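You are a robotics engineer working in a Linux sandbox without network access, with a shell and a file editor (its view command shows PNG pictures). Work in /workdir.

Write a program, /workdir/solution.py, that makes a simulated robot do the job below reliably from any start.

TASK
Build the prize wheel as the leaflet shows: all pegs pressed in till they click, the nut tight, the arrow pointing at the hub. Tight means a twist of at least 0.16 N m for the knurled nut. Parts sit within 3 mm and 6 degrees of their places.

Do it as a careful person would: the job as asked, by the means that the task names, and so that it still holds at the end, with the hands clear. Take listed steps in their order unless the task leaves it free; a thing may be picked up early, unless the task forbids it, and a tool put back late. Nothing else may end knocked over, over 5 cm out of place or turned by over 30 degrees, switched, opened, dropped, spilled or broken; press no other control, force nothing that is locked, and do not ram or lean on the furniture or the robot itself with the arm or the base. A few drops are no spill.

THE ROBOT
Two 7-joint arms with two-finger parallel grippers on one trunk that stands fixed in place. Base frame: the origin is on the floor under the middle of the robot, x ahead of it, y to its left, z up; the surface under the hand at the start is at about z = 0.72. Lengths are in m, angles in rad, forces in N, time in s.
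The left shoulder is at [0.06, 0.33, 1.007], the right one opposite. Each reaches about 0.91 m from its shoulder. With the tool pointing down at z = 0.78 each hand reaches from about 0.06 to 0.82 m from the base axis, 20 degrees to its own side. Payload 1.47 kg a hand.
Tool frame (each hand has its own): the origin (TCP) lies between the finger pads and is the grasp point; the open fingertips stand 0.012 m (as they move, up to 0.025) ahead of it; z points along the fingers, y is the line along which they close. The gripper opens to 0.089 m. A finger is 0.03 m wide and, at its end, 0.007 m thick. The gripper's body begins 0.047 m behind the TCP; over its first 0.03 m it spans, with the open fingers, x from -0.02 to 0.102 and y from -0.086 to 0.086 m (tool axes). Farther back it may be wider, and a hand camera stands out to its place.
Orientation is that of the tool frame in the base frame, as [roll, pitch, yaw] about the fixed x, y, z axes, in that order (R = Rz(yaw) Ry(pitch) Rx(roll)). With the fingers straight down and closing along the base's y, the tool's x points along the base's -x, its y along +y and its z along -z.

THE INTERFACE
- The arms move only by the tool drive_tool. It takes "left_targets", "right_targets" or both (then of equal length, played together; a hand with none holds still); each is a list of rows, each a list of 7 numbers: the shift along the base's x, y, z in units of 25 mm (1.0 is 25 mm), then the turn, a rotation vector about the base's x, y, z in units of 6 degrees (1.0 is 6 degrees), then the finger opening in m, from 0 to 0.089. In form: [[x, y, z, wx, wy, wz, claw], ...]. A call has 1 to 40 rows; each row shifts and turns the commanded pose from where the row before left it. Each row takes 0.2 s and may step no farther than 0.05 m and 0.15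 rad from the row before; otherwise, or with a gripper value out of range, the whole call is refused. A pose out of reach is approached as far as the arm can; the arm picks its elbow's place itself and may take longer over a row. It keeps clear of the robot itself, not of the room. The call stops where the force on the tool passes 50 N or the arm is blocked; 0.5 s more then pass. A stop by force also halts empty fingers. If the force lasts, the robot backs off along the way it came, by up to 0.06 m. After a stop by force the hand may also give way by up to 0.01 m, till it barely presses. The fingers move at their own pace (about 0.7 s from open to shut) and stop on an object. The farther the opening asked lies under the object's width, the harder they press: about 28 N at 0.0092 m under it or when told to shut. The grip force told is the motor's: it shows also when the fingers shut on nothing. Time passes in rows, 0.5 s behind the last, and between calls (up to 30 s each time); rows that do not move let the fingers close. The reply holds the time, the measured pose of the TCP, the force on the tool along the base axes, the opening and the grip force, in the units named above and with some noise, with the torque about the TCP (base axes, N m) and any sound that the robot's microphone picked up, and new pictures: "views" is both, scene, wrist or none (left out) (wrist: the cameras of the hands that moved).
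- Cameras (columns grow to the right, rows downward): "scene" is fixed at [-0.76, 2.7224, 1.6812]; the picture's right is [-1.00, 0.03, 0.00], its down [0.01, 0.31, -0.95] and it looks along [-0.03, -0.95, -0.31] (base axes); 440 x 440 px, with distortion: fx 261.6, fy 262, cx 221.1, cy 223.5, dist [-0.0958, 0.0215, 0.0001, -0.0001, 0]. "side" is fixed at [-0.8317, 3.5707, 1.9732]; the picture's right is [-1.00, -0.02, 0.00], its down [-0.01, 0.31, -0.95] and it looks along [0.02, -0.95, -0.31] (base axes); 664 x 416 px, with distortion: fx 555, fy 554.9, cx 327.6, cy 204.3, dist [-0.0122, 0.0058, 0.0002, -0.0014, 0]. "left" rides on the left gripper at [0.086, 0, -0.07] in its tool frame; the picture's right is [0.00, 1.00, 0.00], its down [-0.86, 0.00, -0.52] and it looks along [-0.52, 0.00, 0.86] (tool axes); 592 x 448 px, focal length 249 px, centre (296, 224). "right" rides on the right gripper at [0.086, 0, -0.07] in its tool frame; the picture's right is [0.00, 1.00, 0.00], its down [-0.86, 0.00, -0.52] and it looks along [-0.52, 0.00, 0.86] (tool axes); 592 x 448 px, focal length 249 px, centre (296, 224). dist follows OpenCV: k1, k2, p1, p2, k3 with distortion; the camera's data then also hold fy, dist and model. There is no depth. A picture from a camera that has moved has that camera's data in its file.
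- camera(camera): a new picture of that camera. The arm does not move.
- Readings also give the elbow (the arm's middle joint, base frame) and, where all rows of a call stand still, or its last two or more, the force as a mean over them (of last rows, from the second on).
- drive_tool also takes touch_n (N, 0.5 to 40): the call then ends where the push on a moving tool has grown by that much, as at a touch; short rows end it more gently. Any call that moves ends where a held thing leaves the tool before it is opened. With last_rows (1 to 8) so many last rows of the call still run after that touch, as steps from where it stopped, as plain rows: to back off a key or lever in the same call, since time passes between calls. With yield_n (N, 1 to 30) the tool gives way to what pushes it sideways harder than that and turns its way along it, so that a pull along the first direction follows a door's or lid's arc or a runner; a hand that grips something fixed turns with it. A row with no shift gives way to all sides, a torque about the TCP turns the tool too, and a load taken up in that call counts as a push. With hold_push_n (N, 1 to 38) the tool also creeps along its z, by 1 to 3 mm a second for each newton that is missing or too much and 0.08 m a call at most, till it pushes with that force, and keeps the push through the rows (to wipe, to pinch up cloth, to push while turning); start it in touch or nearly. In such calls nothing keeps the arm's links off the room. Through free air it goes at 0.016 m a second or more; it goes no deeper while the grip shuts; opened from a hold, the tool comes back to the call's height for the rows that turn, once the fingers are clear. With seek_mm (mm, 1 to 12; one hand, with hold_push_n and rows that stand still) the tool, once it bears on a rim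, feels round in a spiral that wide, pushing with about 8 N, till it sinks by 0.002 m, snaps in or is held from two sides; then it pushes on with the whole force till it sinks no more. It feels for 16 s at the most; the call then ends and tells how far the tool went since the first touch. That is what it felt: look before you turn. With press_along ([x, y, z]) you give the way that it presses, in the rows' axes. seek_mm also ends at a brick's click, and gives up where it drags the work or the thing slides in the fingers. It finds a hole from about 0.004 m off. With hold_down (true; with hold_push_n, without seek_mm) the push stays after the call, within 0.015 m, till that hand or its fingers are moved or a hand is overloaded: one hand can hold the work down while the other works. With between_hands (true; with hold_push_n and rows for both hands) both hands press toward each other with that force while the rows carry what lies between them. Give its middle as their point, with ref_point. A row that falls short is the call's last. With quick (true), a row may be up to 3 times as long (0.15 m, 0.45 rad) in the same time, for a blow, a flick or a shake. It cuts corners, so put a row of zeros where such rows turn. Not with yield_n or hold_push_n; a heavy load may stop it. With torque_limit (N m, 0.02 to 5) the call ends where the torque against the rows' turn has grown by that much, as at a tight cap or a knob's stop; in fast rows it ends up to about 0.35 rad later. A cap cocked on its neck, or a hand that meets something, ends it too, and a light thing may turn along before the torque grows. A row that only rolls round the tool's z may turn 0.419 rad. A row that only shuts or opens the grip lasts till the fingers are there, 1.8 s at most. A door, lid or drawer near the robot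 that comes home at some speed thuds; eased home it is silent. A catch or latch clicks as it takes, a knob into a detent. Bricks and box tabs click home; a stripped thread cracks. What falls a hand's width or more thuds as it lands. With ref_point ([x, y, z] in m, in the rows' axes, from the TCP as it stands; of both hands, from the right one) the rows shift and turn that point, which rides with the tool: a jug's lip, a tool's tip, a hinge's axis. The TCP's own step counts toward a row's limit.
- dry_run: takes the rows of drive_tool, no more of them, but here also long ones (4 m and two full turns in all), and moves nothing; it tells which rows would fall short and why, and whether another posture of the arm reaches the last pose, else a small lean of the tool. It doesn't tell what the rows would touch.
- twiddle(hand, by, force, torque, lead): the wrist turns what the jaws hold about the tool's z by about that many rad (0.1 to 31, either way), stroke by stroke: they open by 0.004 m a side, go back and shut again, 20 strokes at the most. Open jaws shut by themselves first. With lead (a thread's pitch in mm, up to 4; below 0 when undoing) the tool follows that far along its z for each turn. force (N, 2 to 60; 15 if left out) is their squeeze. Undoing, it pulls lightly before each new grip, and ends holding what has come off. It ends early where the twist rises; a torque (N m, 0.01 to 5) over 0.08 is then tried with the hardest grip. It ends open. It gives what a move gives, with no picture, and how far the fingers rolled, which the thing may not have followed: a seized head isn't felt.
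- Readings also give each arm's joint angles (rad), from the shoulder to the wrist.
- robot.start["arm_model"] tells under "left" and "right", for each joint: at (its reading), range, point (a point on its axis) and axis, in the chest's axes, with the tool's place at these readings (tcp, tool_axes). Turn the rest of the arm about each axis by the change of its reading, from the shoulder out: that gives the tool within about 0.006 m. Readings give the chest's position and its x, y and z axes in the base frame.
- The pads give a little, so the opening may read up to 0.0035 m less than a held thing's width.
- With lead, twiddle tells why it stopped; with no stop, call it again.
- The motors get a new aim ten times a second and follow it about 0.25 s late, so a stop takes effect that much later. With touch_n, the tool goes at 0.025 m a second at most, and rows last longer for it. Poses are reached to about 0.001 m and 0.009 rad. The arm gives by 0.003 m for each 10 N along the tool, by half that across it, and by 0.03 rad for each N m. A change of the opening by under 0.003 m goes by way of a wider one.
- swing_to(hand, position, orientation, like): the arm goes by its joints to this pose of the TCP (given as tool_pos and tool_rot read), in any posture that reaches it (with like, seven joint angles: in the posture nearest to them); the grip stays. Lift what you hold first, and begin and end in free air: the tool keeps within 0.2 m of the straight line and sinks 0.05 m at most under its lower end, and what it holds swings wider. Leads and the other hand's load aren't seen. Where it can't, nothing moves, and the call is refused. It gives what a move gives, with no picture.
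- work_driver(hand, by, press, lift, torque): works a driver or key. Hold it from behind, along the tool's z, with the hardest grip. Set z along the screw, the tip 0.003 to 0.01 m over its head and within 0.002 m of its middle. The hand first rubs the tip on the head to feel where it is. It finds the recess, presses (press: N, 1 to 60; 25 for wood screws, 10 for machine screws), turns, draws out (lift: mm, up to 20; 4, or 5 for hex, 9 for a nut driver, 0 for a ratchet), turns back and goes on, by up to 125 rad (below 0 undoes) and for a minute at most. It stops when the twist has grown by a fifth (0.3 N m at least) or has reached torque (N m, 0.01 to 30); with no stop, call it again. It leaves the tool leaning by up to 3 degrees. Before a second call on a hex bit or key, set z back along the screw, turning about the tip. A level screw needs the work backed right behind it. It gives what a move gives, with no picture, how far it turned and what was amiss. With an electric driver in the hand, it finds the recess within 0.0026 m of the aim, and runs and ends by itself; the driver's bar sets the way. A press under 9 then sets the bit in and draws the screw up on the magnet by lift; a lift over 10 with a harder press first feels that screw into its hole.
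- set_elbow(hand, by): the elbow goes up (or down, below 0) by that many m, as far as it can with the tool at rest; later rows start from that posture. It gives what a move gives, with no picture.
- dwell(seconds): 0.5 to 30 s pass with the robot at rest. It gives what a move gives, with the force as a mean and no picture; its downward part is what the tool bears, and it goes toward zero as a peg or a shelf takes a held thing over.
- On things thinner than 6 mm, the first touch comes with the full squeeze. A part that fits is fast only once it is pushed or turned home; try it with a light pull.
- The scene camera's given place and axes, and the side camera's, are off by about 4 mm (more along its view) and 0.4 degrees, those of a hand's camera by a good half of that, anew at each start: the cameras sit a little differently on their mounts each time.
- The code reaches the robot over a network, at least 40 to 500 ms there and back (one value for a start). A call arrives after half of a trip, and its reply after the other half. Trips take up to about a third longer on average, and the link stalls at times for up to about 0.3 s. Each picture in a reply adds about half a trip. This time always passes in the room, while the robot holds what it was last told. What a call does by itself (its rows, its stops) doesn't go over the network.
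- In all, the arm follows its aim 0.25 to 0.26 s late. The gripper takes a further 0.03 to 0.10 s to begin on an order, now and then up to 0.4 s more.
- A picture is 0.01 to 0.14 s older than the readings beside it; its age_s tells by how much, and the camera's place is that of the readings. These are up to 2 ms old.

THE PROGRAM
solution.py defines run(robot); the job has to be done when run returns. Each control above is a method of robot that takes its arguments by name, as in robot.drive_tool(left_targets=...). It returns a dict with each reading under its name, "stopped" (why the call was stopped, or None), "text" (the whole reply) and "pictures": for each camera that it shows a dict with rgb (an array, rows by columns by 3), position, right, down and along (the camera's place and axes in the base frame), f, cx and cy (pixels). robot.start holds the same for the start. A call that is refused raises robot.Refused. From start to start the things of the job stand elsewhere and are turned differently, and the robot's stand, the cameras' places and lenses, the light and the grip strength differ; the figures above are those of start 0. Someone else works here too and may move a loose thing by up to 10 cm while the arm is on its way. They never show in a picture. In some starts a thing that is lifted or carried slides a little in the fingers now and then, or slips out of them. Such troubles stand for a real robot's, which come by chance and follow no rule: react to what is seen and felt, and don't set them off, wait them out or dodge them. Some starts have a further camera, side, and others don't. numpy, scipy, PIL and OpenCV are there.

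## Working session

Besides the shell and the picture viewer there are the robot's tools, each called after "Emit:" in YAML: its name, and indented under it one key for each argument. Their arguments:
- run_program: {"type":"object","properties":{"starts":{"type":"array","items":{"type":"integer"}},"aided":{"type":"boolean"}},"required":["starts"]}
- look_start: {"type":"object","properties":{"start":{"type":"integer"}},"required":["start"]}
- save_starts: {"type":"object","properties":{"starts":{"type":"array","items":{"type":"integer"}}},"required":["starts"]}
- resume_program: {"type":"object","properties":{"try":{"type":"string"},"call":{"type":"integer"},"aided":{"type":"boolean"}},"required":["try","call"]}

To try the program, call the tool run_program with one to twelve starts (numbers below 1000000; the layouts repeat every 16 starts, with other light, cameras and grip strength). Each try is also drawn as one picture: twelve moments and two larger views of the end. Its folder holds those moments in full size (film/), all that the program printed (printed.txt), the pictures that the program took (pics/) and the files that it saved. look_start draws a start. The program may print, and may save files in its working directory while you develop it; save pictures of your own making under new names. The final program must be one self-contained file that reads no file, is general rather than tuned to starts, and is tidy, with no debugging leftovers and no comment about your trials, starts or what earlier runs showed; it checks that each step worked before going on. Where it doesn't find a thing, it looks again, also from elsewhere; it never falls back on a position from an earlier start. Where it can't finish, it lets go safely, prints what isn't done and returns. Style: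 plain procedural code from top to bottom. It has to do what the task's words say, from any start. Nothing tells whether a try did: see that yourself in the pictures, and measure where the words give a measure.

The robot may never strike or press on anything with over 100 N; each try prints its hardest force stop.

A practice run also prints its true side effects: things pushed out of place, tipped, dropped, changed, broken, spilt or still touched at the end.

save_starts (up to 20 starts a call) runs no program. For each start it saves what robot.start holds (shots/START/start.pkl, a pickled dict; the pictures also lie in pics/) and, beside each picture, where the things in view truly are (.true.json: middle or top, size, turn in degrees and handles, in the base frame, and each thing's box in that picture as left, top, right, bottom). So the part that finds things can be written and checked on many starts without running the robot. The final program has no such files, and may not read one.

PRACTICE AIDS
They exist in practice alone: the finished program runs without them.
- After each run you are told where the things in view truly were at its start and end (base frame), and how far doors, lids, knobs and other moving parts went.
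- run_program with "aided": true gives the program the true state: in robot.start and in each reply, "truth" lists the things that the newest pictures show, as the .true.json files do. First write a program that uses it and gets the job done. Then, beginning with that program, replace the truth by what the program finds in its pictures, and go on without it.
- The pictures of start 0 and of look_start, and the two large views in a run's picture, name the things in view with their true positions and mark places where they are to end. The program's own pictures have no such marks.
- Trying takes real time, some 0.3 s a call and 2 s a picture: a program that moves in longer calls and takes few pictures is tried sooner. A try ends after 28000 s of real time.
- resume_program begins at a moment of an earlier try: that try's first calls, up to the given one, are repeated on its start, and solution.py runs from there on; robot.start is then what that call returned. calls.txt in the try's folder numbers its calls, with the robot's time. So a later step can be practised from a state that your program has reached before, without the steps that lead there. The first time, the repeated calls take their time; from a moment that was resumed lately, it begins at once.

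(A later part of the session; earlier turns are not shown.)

```bash
cd /workdir && wc -l src/*.py && cat src/a_geometry.py src/b_fit.py
```

```text
  194 src/a_geometry.py
  180 src/b_fit.py
  350 src/c_find.py
  324 src/d_plan.py
  180 src/e_move.py
  697 src/f_job.py
 1925 total
"""Builds the prize wheel: bush, wheel, nut, eight pegs, post, arrow.

The hand cameras find every part by fitting its shape to the pictures. A small planner picks the hand and the grasp, and
sets a part down in between where it has to be stood up or passed on. Lengths are in m, those of shapes in mm.
"""
from functools import cache

import cv2
import numpy as np
from numpy.linalg import inv as inverse
from scipy.optimize import linear_sum_assignment
from scipy.spatial import ConvexHull
from scipy.spatial.transform import Rotation

HANDS = ("right", "left")
SIDE = {"right": -1, "left": 1}
UP = np.array([0.0, 0.0, 1.0])
FINGERS_DOWN = np.diag([1.0, -1.0, -1.0])
LENS = np.array([0.086, 0.0, -0.07])
WIDE_OPEN = 0.089

job = {}


# ---------------------------------------------------------------- frames and shapes

def turn(vector):
    return Rotation.from_rotvec(vector).as_matrix()


def about(axis, degrees):
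    return turn(np.eye(3)["xyz".index(axis)] * np.radians(degrees))


def rotvec(rotation):
    return Rotation.from_matrix(rotation).as_rotvec()


def frame(position=(0, 0, 0), rotation=np.eye(3)):
    pose = np.eye(4)
    pose[:3, :3], pose[:3, 3] = rotation, position
    return pose


def carry(pose, points):
    return np.asarray(points) @ pose[:3, :3].T + pose[:3, 3]


def shifted(pose, shift):
    return frame(pose[:3, 3] + shift, pose[:3, :3])


def difference(pose, goal):
    return np.r_[goal[:3, 3] - pose[:3, 3], rotvec(goal[:3, :3] @ pose[:3, :3].T)]


def length(vectors):
    return np.linalg.norm(vectors, axis=-1)


def wrap(angle):
    return (angle + np.pi) % (2 * np.pi) - np.pi


def tilt(pose):
    return np.degrees(np.arccos(np.clip(pose[2, 2], -1, 1)))


def ring(radius, z, x=0, y=0, count=24):
    angle = np.arange(count) * 2 * np.pi / count
    return np.c_[x + radius * np.cos(angle), y + radius * np.sin(angle), np.full(count, z)]


def rect(x0, x1, y0, y1, z):
    return np.array([[x0, y0, z], [x1, y0, z], [x1, y1, z], [x0, y1, z]], float)


def solid(*loops):
    """The convex body round these points: its corners, planes and edges."""
    corners = np.vstack(loops) / 1000
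    hull = ConvexHull(corners)
    planes, edges = hull.equations, []
    for i, triangle in enumerate(hull.simplices):
        for k, j in enumerate(hull.neighbors[i]):
            if j > i and planes[i, :3] @ planes[j, :3] < 0.99999:
                a, b = np.delete(triangle, k)
                edges.append((corners[a], corners[b], planes[i, :3], planes[j, :3]))
    middle = (corners.min(0) + corners.max(0)) / 2
    return dict(corners=corners, planes=np.unique(planes.round(7), axis=0), edges=edges, middle=middle,
                radius=length(corners - middle).max())


def lathe(profile, x=0, y=0, count=24):
    return solid(*[ring(radius, z, x, y, count) for radius, z in profile])


def box(x0, x1, y0, y1, z0, z1):
    return solid(rect(x0, x1, y0, y1, z0), rect(x0, x1, y0, y1, z1))


def mouth(loop, facing=1):
    """The edges of a hole's mouth in a face that looks up or down."""
    return [(a / 1000, b / 1000, UP * facing, UP * facing) for a, b in zip(loop, np.roll(loop, -1, 0))]


def shape(solids, mouths=(), spacing=1.5):
    """Convex bodies with points along all edges that a camera may see."""
    rows = []
    for edges in [body["edges"] for body in solids] + list(mouths):
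        for a, b, one, other in edges:
            span = length(b - a) * 1000
            count = max(1, round(span / (spacing if span < 100 else 12)))
            sharp = not 0.75 <= one @ other <= 0.99999
            piece = (b - a) / count
            rows += [[*(a + piece * (i + 0.5)), *piece, *one, *other, sharp] for i in range(count)]
    rows = np.array(rows)
    corners = np.vstack([body["corners"] for body in solids])
    middle = (corners.min(0) + corners.max(0)) / 2
    return dict(solids=solids, points=rows[:, :3], runs=rows[:, 3:6], one=rows[:, 6:9], other=rows[:, 9:12],
                sharp=rows[:, 12] > 0, corners=corners, middle=middle, radius=length(corners - middle).max())


def washer(radius, height, bore):
    return shape([lathe([(radius, -height / 2), (radius, height / 2)], count=32)],
                 [mouth(ring(bore, height / 2)), mouth(ring(bore, -height / 2), -1)])


def fingertip(gap):
    """How far the fingertips stand ahead of the TCP at this opening."""
    return np.sqrt(0.055 ** 2 - (gap / 2 - 0.009) ** 2) - 0.03004


def finger_solids(gap):
    """Both fingers with their links, in the tool frame."""
    half, tip, solids = gap * 500, fingertip(gap) * 1000, []
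    for side in (1, -1):
        def section(x, near, far, z):
            return rect(-x, x, side * near, side * far, z)
        solids.append(solid(section(15, half, half + 7, tip), section(16, half, half + 17, tip - 40)))
        solids.append(solid(section(16, half, half + 17, tip - 40), section(17, half + 4, half + 38, tip - 56),
                            section(17, 10, half + 40, tip - 68), section(17, 10, 48, -98)))
    return solids


FINGER_EDGES = np.array([[(15.1, 52.35, 9), (15, 52.45, -3.2)], [(15, 53.3, -6.5), (15, 53.4, -26.45)],
                         [(14.2, 50.8, 11.4), (14.2, 47.3, 11.4)], [(9.1, 45.95, 12.7), (-12.25, 45.95, 12.55)],
                         [(-15.8, 45.35, 8.95), (-16.85, 45.8, -20.7)]])
HOLDERS = [(x, y) for x in (-135, -80, -25, 30) for y in (-155, -210)]
POST_HOLDER = (-120, -280)
AXLE_X, SOCKET_X, PEG_CIRCLE = -45, 77, 76
PLATE_EDGE = ((3, 0), (1.5, 0.4), (0.4, 1.5), (0, 3), (0, 17), (0.4, 18.5), (1.5, 19.6), (3, 20))
HOLES = ring(PEG_CIRCLE, 10, count=8)
SPOKES = np.stack([ring(22, 10, count=8), ring(66, 10, count=8)], 1)

SHAPES = {
    "board": shape([box(-170, 170, -380, 380, -12, 0), box(-135, -105, -295, -265, 0, 12)]
                   + [lathe([(10, 0), (10, 8)], x, y) for x, y in HOLDERS],
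                   [mouth(rect(-130, -110, -290, -270, 12))] + [mouth(ring(4.35, 8, x, y)) for x, y in HOLDERS]),
    "base": shape([solid(*[rect(-145 + d, 100 - d, -100 + d, 100 - d, z) for d, z in PLATE_EDGE]),
                   lathe([(5, 20), (5, 66)], AXLE_X), lathe([(4, 66), (4, 78), (3, 79)], AXLE_X),
                   box(SOCKET_X - 16, SOCKET_X + 16, -16, 16, 20, 34)],
                  [mouth(rect(SOCKET_X - 9.5, SOCKET_X + 9.5, -9.5, 9.5, 34))]),
    "bush": washer(13.7, 12, 5.6),
    "nut": washer(14.7, 14, 4.3),
    "wheel": shape([lathe([(90, 0), (90, 10)], count=72), lathe([(18, 10), (18, 32)], count=32)],
                   [mouth(ring(5.1, 32))] + [mouth(ring(3.65, 10, x, y, 16)) for x, y, _ in HOLES]
                   + [mouth(spoke)[:1] for spoke in SPOKES], spacing=2),
    "peg": shape([lathe([(2.7, 0), (3.4, 1), (3.4, 9)], count=16),
                  lathe([(6.2, 9), (6.2, 31), (5.4, 34.2), (3.6, 36.2), (1.1, 37.2)], count=16)]),
    "post": shape([box(-9, 9, -9, 9, 0, 62), box(-4.5, 4.5, -4.5, 4.5, 62, 74)]),
    "arrow": shape([box(-11, 11, -11, 11, 0, 14), box(11, 38, -4.8, 4.8, 0, 5),
                    solid([(x, y, z) for x, y in ((38, -13), (38, 13), (64, 0)) for z in (0, 5)])],
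                   [mouth(rect(-4.75, 4.75, -4.75, 4.75, 14)), mouth(rect(-4.75, 4.75, -4.75, 4.75, 0), -1)]),
}
SHAPES["base"].update(middle=np.array([AXLE_X / 1000, 0, 0.04]), radius=0.185)


def thing(kind, pose):
    return dict(kind=kind, shape=SHAPES[kind], pose=pose.copy(), fitted=False)


def middle_of(item):
    return carry(item["pose"], item["shape"]["middle"])


def top_of(item):
    return carry(item["pose"], item["shape"]["corners"])[:, 2].max()


def excerpt(item, point, radius):
    """The item with only those of its edges that lie near this point, seen from above."""
    near = length((carry(item["pose"], item["shape"]["points"]) - point)[:, :2]) < radius
    edges = {key: item["shape"][key][near] for key in ("points", "runs", "one", "other", "sharp")}
    return dict(item, shape=dict(item["shape"], **edges))


# ---------------------------------------------------------------- fitting shapes to pictures

FIXED = 1e-6
ON_ITS_FACE = (0.01, 0.01, FIXED, FIXED, FIXED, 0.3)
ANY_WAY = (0.01, 0.01, 0.01, 0.3, 0.3, 0.3)
MOUNT_PLAY = np.array([0.003] * 3 + [0.006] * 3)


def nudged(pose, step, pivot):
    """The pose shifted by step[:3] and turned about the pivot by step[3:]."""
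    spin = turn(step[3:])
    return frame(pivot + step[:3] + spin @ (pose[:3, 3] - pivot), spin @ pose[:3, :3])


def camera_of(view):
    error = job["mount"][view["hand"]]
    return view["pose"] @ frame(error[:3], turn(error[3:]))


def project(view, camera, points):
    local = (points - camera[:3, 3]) @ camera[:3, :3]
    return local[..., :2] / local[..., 2:].clip(1e-3) * view["f"] + view["centre"], local


def sample(image, pixels):
    """The image's values at these pixels, zero outside it."""
    flat = np.asarray(pixels, np.float32).reshape(-1, 2)
    table = np.zeros((len(flat) // 4096 + 1, min(len(flat) + 1, 4096), 2), np.float32)
    table.reshape(-1, 2)[:len(flat)] = flat
    values = cv2.remap(image, table, None, cv2.INTER_LINEAR).reshape(-1, *image.shape[2:])
    return values[:len(flat)].reshape(np.shape(pixels)[:-1] + image.shape[2:])


def make_view(picture, hand, tool, gap):
    """A picture with its camera, placed by the tool's reading, and the part of it that the gripper leaves free."""
    left, _, right = np.linalg.svd(np.c_[picture["right"], picture["down"], picture["along"]])
    lens = job["lens"].setdefault(hand, inverse(tool) @ frame(picture["position"], left @ right))
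    view = dict(hand=hand, tool=tool, gap=gap, pose=tool @ lens, f=picture["f"],
                centre=np.array([picture["cx"], picture["cy"]]) - 0.5,
                image=cv2.GaussianBlur(np.asarray(picture["rgb"], np.float32), (0, 0), 0.6))
    blocked = np.ones(view["image"].shape[:2], np.uint8)
    blocked[4:-45, 4:-4] = 0
    view["inside"] = 1 - blocked.astype(np.float32)
    for body in finger_solids(gap):
        pixels = project(view, camera_of(view), carry(tool, body["corners"]))[0]
        cv2.fillConvexPoly(blocked, cv2.convexHull(pixels.round().astype(np.int32)), 1)
    view["free"] = 1 - cv2.dilate(blocked, np.ones((9, 9), np.uint8)).astype(np.float32)
    return view


def hidden(points, eye, solids):
    """Which points these bodies hide from the eye, all in the bodies' frame."""
    covered, rays = np.zeros(len(points), bool), eye - points
    spans = length(rays)
    for body in solids:
        offsets = body["middle"] - points
        near = (offsets ** 2).sum(1) - ((offsets * rays).sum(1) / spans) ** 2 < body["radius"] ** 2
        if near.any():
            normals = body["planes"][:, :3]
            start, rate = points[near] @ normals.T + body["planes"][:, 3] + 0.0002, rays[near] @ normals.T
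            cross = -start / np.where(np.abs(rate) < 1e-12, 1e-12, rate)
            covered[near] |= np.where(rate < 0, cross, 0).max(1).clip(0) < np.where(rate >= 0, cross, 1).min(1)
    return covered


def in_sight(item, points, view, camera, scene):
    """Which of the item's points neither the gripper nor another thing hides."""
    pixels, local = project(view, camera, points)
    seen = sample(view["free"], pixels) > 0.99
    if item is job.get("held"):
        between = np.abs(carry(inverse(view["tool"]), points)[:, 1]) < view["gap"] / 2 - 0.0008
        seen |= between & (sample(view["inside"], pixels) > 0.99)
    seen &= local[:, 2] > 0.02
    middle, eye = middle_of(item), camera[:3, 3]
    ray = (eye - middle) / length(eye - middle)
    for other in scene:
        offset = middle_of(other) - middle
        span = other["shape"]["radius"] + item["shape"]["radius"]
        if other is not item and seen.any() and offset @ offset - max(offset @ ray, 0) ** 2 < span ** 2:
            back = inverse(other["pose"])
            seen[seen] = ~hidden(carry(back, points[seen]), carry(back, eye), other["shape"]["solids"])
    return seen


def edge_line(view, camera, points, runs):
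    """Short pieces of edge as this view should show them: points, pixels, normals and lengths in pixels."""
    pixels, local = project(view, camera, points)
    along = project(view, camera, points + runs)[0] - pixels
    spans = length(along) + 1e-9
    return dict(points=points, pixels=pixels, local=local, normals=along[:, ::-1] * (1, -1) / spans[:, None],
                weights=np.minimum(spans, 3) / 3)


def outline(item, view, camera, scene):
    """Those of the item's edges that this view should show."""
    model, pose = item["shape"], item["pose"]
    eye = carry(inverse(pose), camera[:3, 3])
    rays = eye - model["points"]
    one, other = (rays * model["one"]).sum(1) > 0, (rays * model["other"]).sum(1) > 0
    index = np.flatnonzero((one != other) | (one & model["sharp"]))
    index = index[~hidden(model["points"][index], eye, model["solids"])]
    index = index[in_sight(item, carry(pose, model["points"][index]), view, camera, scene)]
    return edge_line(view, camera, carry(pose, model["points"][index]), model["runs"][index] @ pose[:3, :3].T)


def finger_outline(view, camera):
    """The straight edges of the wide-open fingers. They show how the camera sits."""
    ends = carry(view["tool"], np.vstack([FINGER_EDGES, FINGER_EDGES * (1, -1, 1)]) / 1000)
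    runs = (ends[:, 1] - ends[:, 0]) / 12
    points = np.vstack([ends[:, 0] + (i + 0.5) * runs for i in range(12)])
    return edge_line(view, camera, points, np.tile(runs, (12, 1)))


def nearest_edges(view, line, reach):
    """How far along each normal the picture has its edge, and how clear that edge is, from 0 to 1."""
    steps = np.arange(-reach - 1.5, reach + 1.6, 0.5)
    profile = sample(view["image"], line["pixels"][:, None] + steps[:, None] * line["normals"][:, None])
    contrast, steps = length(profile[:, 4:] - profile[:, :-4]), steps[2:-2]
    peak = (contrast[:, 1:-1] >= contrast[:, :-2]) & (contrast[:, 1:-1] >= contrast[:, 2:])
    best = (np.sqrt(contrast[:, 1:-1]) * peak * np.exp(-0.5 * (steps[1:-1] / (0.7 * reach)) ** 2)).argmax(1)
    row = np.arange(len(best))
    a, b, c = contrast[row, best], contrast[row, best + 1], contrast[row, best + 2]
    between = (0.25 * (a - c) / np.minimum(a - 2 * b + c, -1e-6)).clip(-0.5, 0.5)
    return steps[best + 1] + between, peak[row, best] * b ** 2 / (b ** 2 + 144)


def fit(items, slacks, views, reaches, scene, calibrate=(), axes=np.eye(3)):
    """Moves the items, within their slack along these axes, and the named hands' cameras onto the pictures' edges."""
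    size = 6 * (len(items) + len(calibrate))
    prior, both = np.zeros((size, size)), np.kron(np.eye(2), axes)
    for k, slack in enumerate(slacks):
        prior[6 * k:6 * k + 6, 6 * k:6 * k + 6] = both @ np.diag(np.array(slack) ** -2) @ both.T
    for k in range(len(items), size // 6):
        prior[6 * k:6 * k + 6, 6 * k:6 * k + 6] = np.diag(MOUNT_PLAY ** -2)
    total = np.concatenate([np.zeros(6 * len(items))] + [job["mount"][hand] for hand in calibrate])
    for reach in reaches:
        slopes, misses, weights = [np.zeros((0, size))], [[]], [[]]
        for view in views:
            camera = camera_of(view)
            lines = [outline(item, view, camera, scene) for item in items]
            lines += [finger_outline(view, camera)] if view["hand"] in calibrate else []
            for k, line in enumerate(lines):
                if not len(line["points"]):
                    continue
                miss, clear = nearest_edges(view, line, reach)
                local, normals = line["local"], line["normals"]
                pull = np.c_[normals, -(normals * local[:, :2]).sum(1) / local[:, 2]] * view["f"] / local[:, 2:]
                world, slope = pull @ camera[:3, :3].T, np.zeros((len(miss), size))
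                if k < len(items):
                    slope[:, 6 * k:6 * k + 6] = np.c_[world, np.cross(line["points"] - middle_of(items[k]), world)]
                if view["hand"] in calibrate:
                    at = 6 * (len(items) + calibrate.index(view["hand"]))
                    slope[:, at:at + 6] = -np.c_[pull, np.cross(local, pull)]
                slopes.append(slope)
                misses.append(miss)
                weights.append(line["weights"] * clear)
        slopes, misses, weights = np.vstack(slopes), np.concatenate(misses), np.concatenate(weights)
        step = np.zeros(size)
        for _ in range(4):
            weighted = slopes.T * (weights / (1 + ((misses - slopes @ step) / (0.2 * reach)) ** 2))
            step = np.linalg.solve(weighted @ slopes + prior, weighted @ misses - prior @ total)
        total += step
        for k, item in enumerate(items):
            item["pose"] = nudged(item["pose"], step[6 * k:6 * k + 6], middle_of(item))
        for k, hand in enumerate(calibrate, len(items)):
            job["mount"][hand] = total[6 * k:6 * k + 6].copy()


def edge_match(item, views, scene):
    """The share of the item's expected edges that the pictures show, and how much edge is in sight."""
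    found = expected = 0.0
    for view in views:
        line = outline(item, view, camera_of(view), scene)
        if len(line["points"]):
            miss, clear = nearest_edges(view, line, 2)
            found += (line["weights"] * clear * np.exp(-0.5 * (miss / 0.7) ** 2)).sum()
            expected += line["weights"].sum()
    return found / max(expected, 1e-9), expected
```

```bash
cd /workdir && cat src/c_find.py
```

```text
# ---------------------------------------------------------------- finding the parts

CELL = 0.001
MAP_CORNER, MAP_SIZE = np.array([0.2, -0.8]), (900, 1600)
COLOURS = {"peg": 0, "arrow": 1, "bush": 2, "nut": 3, "post": 3, "wheel": 4, "base": 5}
LARGE = ("board", "base", "wheel")
PART_COUNT = {"wheel": 1, "post": 1, "arrow": 1, "bush": 1, "nut": 1, "peg": 8}


def grid(*ranges):
    return np.stack(np.meshgrid(*ranges, indexing="ij"), -1).reshape(-1, len(ranges))


def ramp(values, nought, one):
    return ((values - nought) / (one - nought)).clip(0, 1)


def beyond_faces(model, points):
    return np.min([(points @ body["planes"][:, :3].T + body["planes"][:, 3]).max(1) for body in model["solids"]], 0)


def inner_points(model, count=60):
    points = np.random.default_rng(0).uniform(model["corners"].min(0), model["corners"].max(0), (40 * count, 3))
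    return points[beyond_faces(model, points) < -0.0005][:count]


def attitudes(leans, headings, rolls=(0,)):
    return [about("z", heading) @ about("y", lean) @ about("x", roll)
            for lean in leans for heading in headings for roll in rolls]


INNER = {kind: inner_points(SHAPES[kind]) for kind in PART_COUNT}
WASHER_ATTITUDES = [np.eye(3)] + attitudes((25, 50, 85), range(0, 360, 30))
ATTITUDES = {
    "peg": [np.eye(3)] + attitudes((30, 60, 90, 110), range(0, 360, 20)),
    "bush": WASHER_ATTITUDES,
    "nut": WASHER_ATTITUDES,
    "post": attitudes((0,), (0, 30, 60)) + attitudes((45, 70, 90, 110), range(0, 360, 15)),
    "arrow": attitudes((-25, 0, 20), range(0, 360, 15), (0, 90, 180, 270)) + attitudes((-90,), range(0, 360, 30)),
}


def cells(points):
    index = ((points[..., :2] - MAP_CORNER) / CELL + 0.5).astype(int)
    return index[..., 0].clip(0, MAP_SIZE[0] - 1), index[..., 1].clip(0, MAP_SIZE[1] - 1)


def height_map(scene):
    """How high the table and these things reach, for each square mm."""
    heights = np.full(MAP_SIZE, job["board"]["pose"][2, 3] - 0.012, np.float32)
    for item in scene:
        for body in item["shape"]["solids"]:
            rows, columns = cells(carry(item["pose"], body["corners"]))
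            window = heights[rows.min():rows.max() + 1, columns.min():columns.max() + 1]
            covered = np.zeros(window.shape, np.uint8)
            footprint = np.c_[columns - columns.min(), rows - rows.min()].astype(np.int32)
            cv2.fillConvexPoly(covered, cv2.convexHull(footprint), 1)
            normals = body["planes"][:, :3] @ item["pose"][:3, :3].T
            offsets = body["planes"][:, 3] - normals @ item["pose"][:3, 3]
            roof = normals[:, 2] > 0.05
            spots = (np.argwhere(covered) + (rows.min(), columns.min())) * CELL + MAP_CORNER
            top = ((-offsets[roof] - spots @ normals[roof, :2].T) / normals[roof, 2]).min(1)
            window[covered > 0] = np.maximum(window[covered > 0], top)
    return heights


def colours_of(view):
    """How well each pixel's colour suits each kind of thing. The board's brown is the measure for light and cast."""
    if "colours" not in view:
        board = np.array([1.17, 1.0, 0.88]) * np.median(view["image"])
        if "board" in job:
            local = grid(np.arange(-0.16, 0.165, 0.01), np.arange(-0.37, 0.375, 0.01), [0.001])
            spots, camera = carry(job["board"]["pose"], local), camera_of(view)
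            seen = in_sight(job["board"], spots, view, camera, everything())
            if seen.sum() > 30:
                shades = sample(view["image"], project(view, camera, spots[seen])[0])
                shades = shades[np.argsort(shades.sum(1))]
                job["brown"][view["hand"]] = np.median(shades[len(shades) // 5:len(shades) * 3 // 5], 0)
            board = job["brown"].get(view["hand"], board)
        ratio = (view["image"] + 4) / (board.astype(np.float32) + 4)
        red, blue = np.log(ratio[..., 0] / ratio[..., 1]), np.log(ratio[..., 2] / ratio[..., 1])
        light, cold = np.log(ratio.mean(2)), blue - red
        view["colours"] = [
            ramp(4 * red + 1.6 * blue - light, 0.5, 0.9) * ramp(light, 0, -0.3) * ramp(np.abs(blue + 0.1), 0.45, 0.3)
            * ramp(red, 0.55, 0.42),
            ramp(red + 0.3 * light + 0.15 * blue, 0.12, 0.22) * ramp(red, 0.12, 0.2) * ramp(blue, 0.1, 0),
            np.maximum(ramp(blue, -0.3, -0.45) * ramp(red + 0.3 * blue, 0.2, 0.1), 0.7 * ramp(light, 0.6, 0.75)),
            ramp(cold, 0.04, 0.14) * ramp(cold, 0.7, 0.5),
            np.maximum(ramp(np.abs(red), 0.22, 0.35) * ramp(red - blue + 0.5, -0.1, 0.1), ramp(blue, -0.35, -0.5)),
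            ramp(cold, 0.35, 0.55) * ramp(blue, 0.1, 0.25)]
    return view["colours"]


def colour_vote(kind, points, views):
    """How well the views agree on the kind's colour at these points, and how many of them see each point."""
    total, count = np.zeros(points.shape[:-1]), np.zeros(points.shape[:-1])
    for view in views:
        pixels, local = project(view, camera_of(view), points)
        seen = sample(view["free"], pixels) * ramp(length(local), 0.6, 0.45) * (local[..., 2] > 0.02)
        total += seen * sample(colours_of(view)[COLOURS[kind]], pixels)
        count += seen
    return total / np.maximum(count, 1e-6), count


def colour_match(item, views, scene):
    """The share of the item's visible body that has its colour, and the share that is in sight."""
    points, total, count = carry(item["pose"], INNER[item["kind"]]), 0.0, 0
    for view in views:
        camera = camera_of(view)
        seen = in_sight(item, points, view, camera, scene)
        total += sample(colours_of(view)[COLOURS[item["kind"]]], project(view, camera, points[seen])[0]).sum()
        count += seen.sum()
    return total / max(count, 1), count / len(points)


def everything():
    return [job["board"], job["base"]] + job["parts"]


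def parts_of(kind):
    return [item for item in job["parts"] if item["kind"] == kind]


def loose_parts():
    return [item for item in job["parts"] if not item["fitted"]]


def fitted(*kinds):
    return [item for item in job["parts"] if item["fitted"] and item["kind"] in kinds]


def views_on(point, views):
    """The views that show this point from near enough."""
    showing = []
    for view in views:
        pixels, local = project(view, camera_of(view), point)
        if local[2] > 0.03 and length(local) < 0.52 and sample(view["inside"], pixels) > 0.5:
            showing.append(view)
    return showing


def find_base(views):
    """A rough pose of the base, from its blue plate, or None."""
    rows, columns = np.arange(0.2, 1.1, 0.004), np.arange(-0.7, 0.7, 0.004)
    spots, evidence, count = grid(rows, columns, [0.752]), 0, 0
    for view in views:
        pixels, local = project(view, camera_of(view), spots)
        seen = sample(view["free"], pixels) * (local[:, 2] > 0.02)
        colour = np.max([colours_of(view)[COLOURS[kind]] for kind in ["base"] + ["wheel"] * bool(fitted("wheel"))], 0)
        evidence, count = evidence + seen * (2 * sample(colour, pixels) - 1), count + seen
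    evidence = (evidence / np.maximum(count, 1)).reshape(len(rows), -1).astype(np.float32)
    best, found = 0.5, None
    offsets = grid(*[np.arange(-50, 51) * 0.004] * 2, [0])
    for heading in range(-30, 31, 2):
        beyond = (np.abs(offsets @ about("z", heading))[:, :2] - (0.1225, 0.1)).max(1)
        plate, border = beyond < 0, (beyond > 0) & (beyond < 0.03)
        pattern = (plate / plate.sum() - border / border.sum()).reshape(101, 101) / 2
        score = cv2.filter2D(evidence, -1, pattern.astype(np.float32), borderType=cv2.BORDER_CONSTANT)
        if score.max() > best:
            best, found = score.max(), frame(spots[score.argmax()], about("z", heading))
    return found if found is None else found @ frame((0.0225, 0, -0.02))


def ground_map(scene):
    """The heights on which a loose part can rest, the floors of the holders included."""
    ground, board = height_map([item for item in scene if item["kind"] in LARGE]), job["board"]["pose"]
    for (x, y), size in [(spot, 5) for spot in HOLDERS] + [(POST_HOLDER, 11)]:
        hollow = grid(*[np.arange(-size, size + 0.1, 0.5)] * 2, [0]) + (x, y, 0)
        ground[cells(carry(board, hollow / 1000))] = board[2, 3]
    return ground


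def depth_in_ground(item, ground):
    """How far the part would have to rise to rest on the ground; below zero if it floats."""
    corners = carry(item["pose"], item["shape"]["corners"])
    beside = corners[:, None] + np.vstack([ring(0.002, 0, count=4), np.zeros(3)])
    under = ground[cells(beside)]
    return max((under.min(1) - corners[:, 2]).max(), min((under.max(1) - corners[:, 2]).max(), 0))


def settle(item, views, scene, ground):
    """Sets a part that stands nearly upright exactly so, on what is under it."""
    if item["kind"] in ("bush", "nut") and item["pose"][2, 2] < 0:
        item["pose"] = item["pose"] @ frame(rotation=about("x", 180))
    pose = item["pose"]
    if tilt(pose) < {"wheel": 1.5, "arrow": 5}.get(item["kind"], 9):
        lean = np.cross(pose[:3, 2], UP) / np.sinc(np.radians(tilt(pose)) / np.pi)
        level = dict(item, pose=nudged(pose, np.r_[0, 0, 0, lean], middle_of(item)))
        rise = depth_in_ground(level, ground)
        if abs(rise) < 0.006:
            item["pose"] = shifted(level["pose"], UP * rise)
            fit([item], [ON_ITS_FACE], views, (3, 2, 2), scene)
    level_roll(item)


def level_roll(item):
    """Rolls the frame of a round part that leans or lies until its y is level, so that its grasps are."""
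    if item["kind"] in ("peg", "bush", "nut") and tilt(item["pose"]) > 1:
        item["pose"] = item["pose"] @ frame(rotation=turn(UP * np.arctan2(item["pose"][2, 1], item["pose"][2, 0])))


def likeness(item, views, scene):
    """From 0 to 1: how well the views bear out that the part is where it is thought to be."""
    edges, amount = edge_match(item, views, scene)
    colour, sight = colour_match(item, views, scene)
    return edges * min(1, 0.4 + colour) * min(1, sight / min(1.5, 0.4 * len(views) + 0.01), amount / 15)


def best_fit(kind, poses, views, scene, ground):
    """Fits the part from each of these poses and gives the best outcome with its score."""
    outcomes = []
    for pose in poses:
        item = thing(kind, pose)
        fit([item], [ANY_WAY], views, (7, 5, 4, 3, 2), scene)
        settle(item, views, scene, ground)
        misfit = ramp(np.abs(depth_in_ground(item, ground)), 0.002, 0.006)
        outcomes.append((likeness(item, views, scene) * (1 - 0.35 * misfit), item))
    return max(outcomes, key=lambda outcome: outcome[0])


def likely_poses(kind, seed, views, ground, count):
    """The poses near the seed in which the part, resting on the ground, best fills its colour."""
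    model, rotations = SHAPES[kind], np.array(ATTITUDES[kind])
    span = 0.4 * model["radius"] + 0.002
    middles = seed + grid(*[np.linspace(-span, span, 7)] * 2, [0])
    corners = np.einsum("rij,cj->rci", rotations, model["corners"][::1 + len(model["corners"]) // 40] - model["middle"])
    inner = np.einsum("rij,cj->rci", rotations, INNER[kind][:30] - model["middle"])
    middles = np.repeat(middles[None], len(rotations), 0)
    middles[..., 2] = (ground[cells(middles[:, :, None] + corners[:, None])] - corners[:, None, :, 2]).max(2)
    if kind in ("peg", "post"):
        middles = np.concatenate([middles, middles - 0.009 * UP * (rotations[:, None, 2:, 2] > 0.999)], 1)
    score = colour_vote(kind, middles[:, :, None] + inner[:, None], views)[0].mean(2)
    order = np.argsort(-score.max(1) - 0.1 * (rotations[:, 2, 2] > 0.999))[:count]
    return [frame(middles[r, score[r].argmax()] - rotations[r] @ model["middle"], rotations[r]) for r in order]


def sector_colours(pose, views, radii):
    """The mean colour of each of the wheel's sectors, in steps of 3 degrees."""
    points = carry(pose, np.array([ring(radius, 10, count=120) for radius in radii]) / 1000)
    total, count = np.zeros((120, 3)), np.zeros((120, 1))
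    for view in views:
        pixels = project(view, camera_of(view), points)[0]
        seen = sample(view["free"], pixels)[..., None]
        total, count = total + (seen * sample(view["image"], pixels)).sum(0), count + seen.sum(0)
    return total / np.maximum(count, 1e-6) + 4


def turn_wheel_to_pattern(item, views, trusted=0):
    """Turns the wheel's frame so that the red sector with the 1 lies between its first and second hole.

    The colours repeat after half a turn, so the digit is read unless they agree within the trusted number of degrees.
    """
    shades = np.log(sector_colours(item["pose"], views, (28, 34, 40, 82)))
    shades -= shades.mean(1, keepdims=True)
    pattern = np.tile(np.repeat([[2, -1, -1], [0, 0, 0], [-2, 1.5, 0.5], [1, 0.7, -1.7]], 15, 0), (2, 1))
    spin = 3 * max(range(-30, 30), key=lambda steps: (np.roll(shades, -steps, 0) * pattern).sum()) - 1.5
    item["pose"] = item["pose"] @ frame(rotation=about("z", spin))
    if abs(spin) > trusted:
        halves = sector_colours(item["pose"], views, range(44, 72, 2))[:, 1].reshape(2, 60)
        ink = [half[3:13].mean() - min(half[2:4].mean(), half[12:14].mean()) for half in halves]
        item["pose"] = item["pose"] @ frame(rotation=about("z", 180 * (ink[0] > ink[1])))


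def find_wheel(views, scene):
    rows, columns = np.arange(-0.32, 0.25, 0.004), np.arange(-0.6, 0.6, 0.004)
    beyond = length(grid(*[np.arange(-30, 31) * 0.004] * 2)).reshape(61, 61)
    disc, border = (beyond > 0.02) & (beyond < 0.088), (beyond > 0.095) & (beyond < 0.12)
    pattern, outcomes = (disc / disc.sum() - border / border.sum()).astype(np.float32), []
    for height in (0.002, 0.012, 0.027, 0.042, 0.06, 0.08):
        spots = carry(job["board"]["pose"], grid(rows, columns, [height]))
        vote, count = colour_vote("wheel", spots, views)
        score = cv2.filter2D((vote ** 2 * (count > 1.2)).reshape(len(rows), -1).astype(np.float32), -1, pattern)
        if score.max() > 0.25:
            item = thing("wheel", frame(spots[score.argmax()] - 0.01 * UP))
            near = views_on(middle_of(item), views)
            fit([item], [(0.02, 0.02, 0.02, 0.3, 0.3, FIXED)], near, (16, 12, 9, 6, 4), scene)
            turn_wheel_to_pattern(item, near)
            fit([item], [ANY_WAY], near, (5, 4, 3, 2), scene)
            outcomes.append((edge_match(item, near, scene)[0], item, near))
    score, item, near = max(outcomes, key=lambda outcome: outcome[0], default=(0, None, None))
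    if score < 0.5:
        return []
    turn_wheel_to_pattern(item, near)
    fit([item], [ANY_WAY], near, (4, 3, 2), scene)
    settle(item, near, scene, ground_map(scene))
    return [item]


def seeds_for(kind, views, ground):
    """Spots on the table with the kind's colour, each with a rank; a patch of about the part's size ranks highest."""
    rows, columns = np.arange(-0.24, 0.24, 0.002), np.arange(-0.62, 0.62, 0.002)
    local = grid(rows, columns, [0])
    spots, seeds, ranks = carry(job["board"]["pose"], local), [], []
    spots[:, 2] = cv2.dilate(ground, np.ones((5, 5)))[cells(spots)]
    raised = spots[:, 2] > job["board"]["pose"][2, 3] + 0.0205
    usual = 1 - 0.5 * ((local[:, 0] < -0.215) | (local[:, 0] > 0.18) | raised)
    spots[:, 2] = cv2.morphologyEx(ground, cv2.MORPH_OPEN, np.ones((35, 35)))[cells(spots)]
    for heights in {"peg": [(0.006,), (0.015, 0.028)], "post": [(0.009,), (0.025, 0.05)]}.get(kind, [(0.007,)]):
        votes = [colour_vote(kind, spots + UP * height, views) for height in heights]
        vote = np.mean([share * ramp(count, 1.2, 2.2) for share, count in votes], 0).reshape(len(rows), -1)
        core = cv2.GaussianBlur(vote, (0, 0), 1.5 if kind == "peg" else 2.5)
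        rank = (core - 0.9 * cv2.GaussianBlur(vote, (0, 0), 12)).ravel() * usual
        seeds.append(spots[core.ravel() > 0.4] + UP * np.mean(heights))
        ranks.append(rank[core.ravel() > 0.4].clip(0.01))
    return np.vstack(seeds), np.concatenate(ranks)


def outside_of(item, points):
    """About how far these points lie outside the part."""
    return beyond_faces(item["shape"], carry(inverse(item["pose"]), points))


def overlaps(item, scene):
    inner = carry(item["pose"], INNER[item["kind"]])
    return any((outside_of(other, inner) < 0).mean() > 0.2 for other in scene if other["kind"] not in LARGE)


def find_parts(kind, wanted, views, scene):
    """Up to so many parts of this kind that the views show and that aren't in the scene yet."""
    if kind == "wheel":
        return find_wheel(views, scene)
    ground, found, doubtful = ground_map(scene), [], []
    seeds, ranks = seeds_for(kind, views, ground)
    for item in scene:
        if item["kind"] not in LARGE:
            ranks[outside_of(item, seeds) < 0.005] = 0
    for _ in range(20 + 2 * wanted):
        if len(found) == wanted or not ranks.any():
            break
        seed = seeds[ranks.argmax()]
        ranks[length(seeds - seed) < 0.01] = 0
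        near = views_on(seed, views)
        poses = likely_poses(kind, seed, near, ground, 10 if kind == "arrow" else 6)
        score, item = best_fit(kind, poses, near, scene + found, ground)
        note("seed", kind, seed.round(3), round(score, 2), middle_of(item).round(4), round(tilt(item["pose"])))
        if score > 0.62 and not overlaps(item, scene + found):
            found.append(item)
            ranks[outside_of(item, seeds) < 0.006] = 0
        elif score > 0.48:
            doubtful.append((score, item))
    for _, item in sorted(doubtful, key=lambda outcome: -outcome[0]):
        if len(found) < wanted and not overlaps(item, scene + found):
            found.append(item)
    return found


def note(*words):
    pass
```

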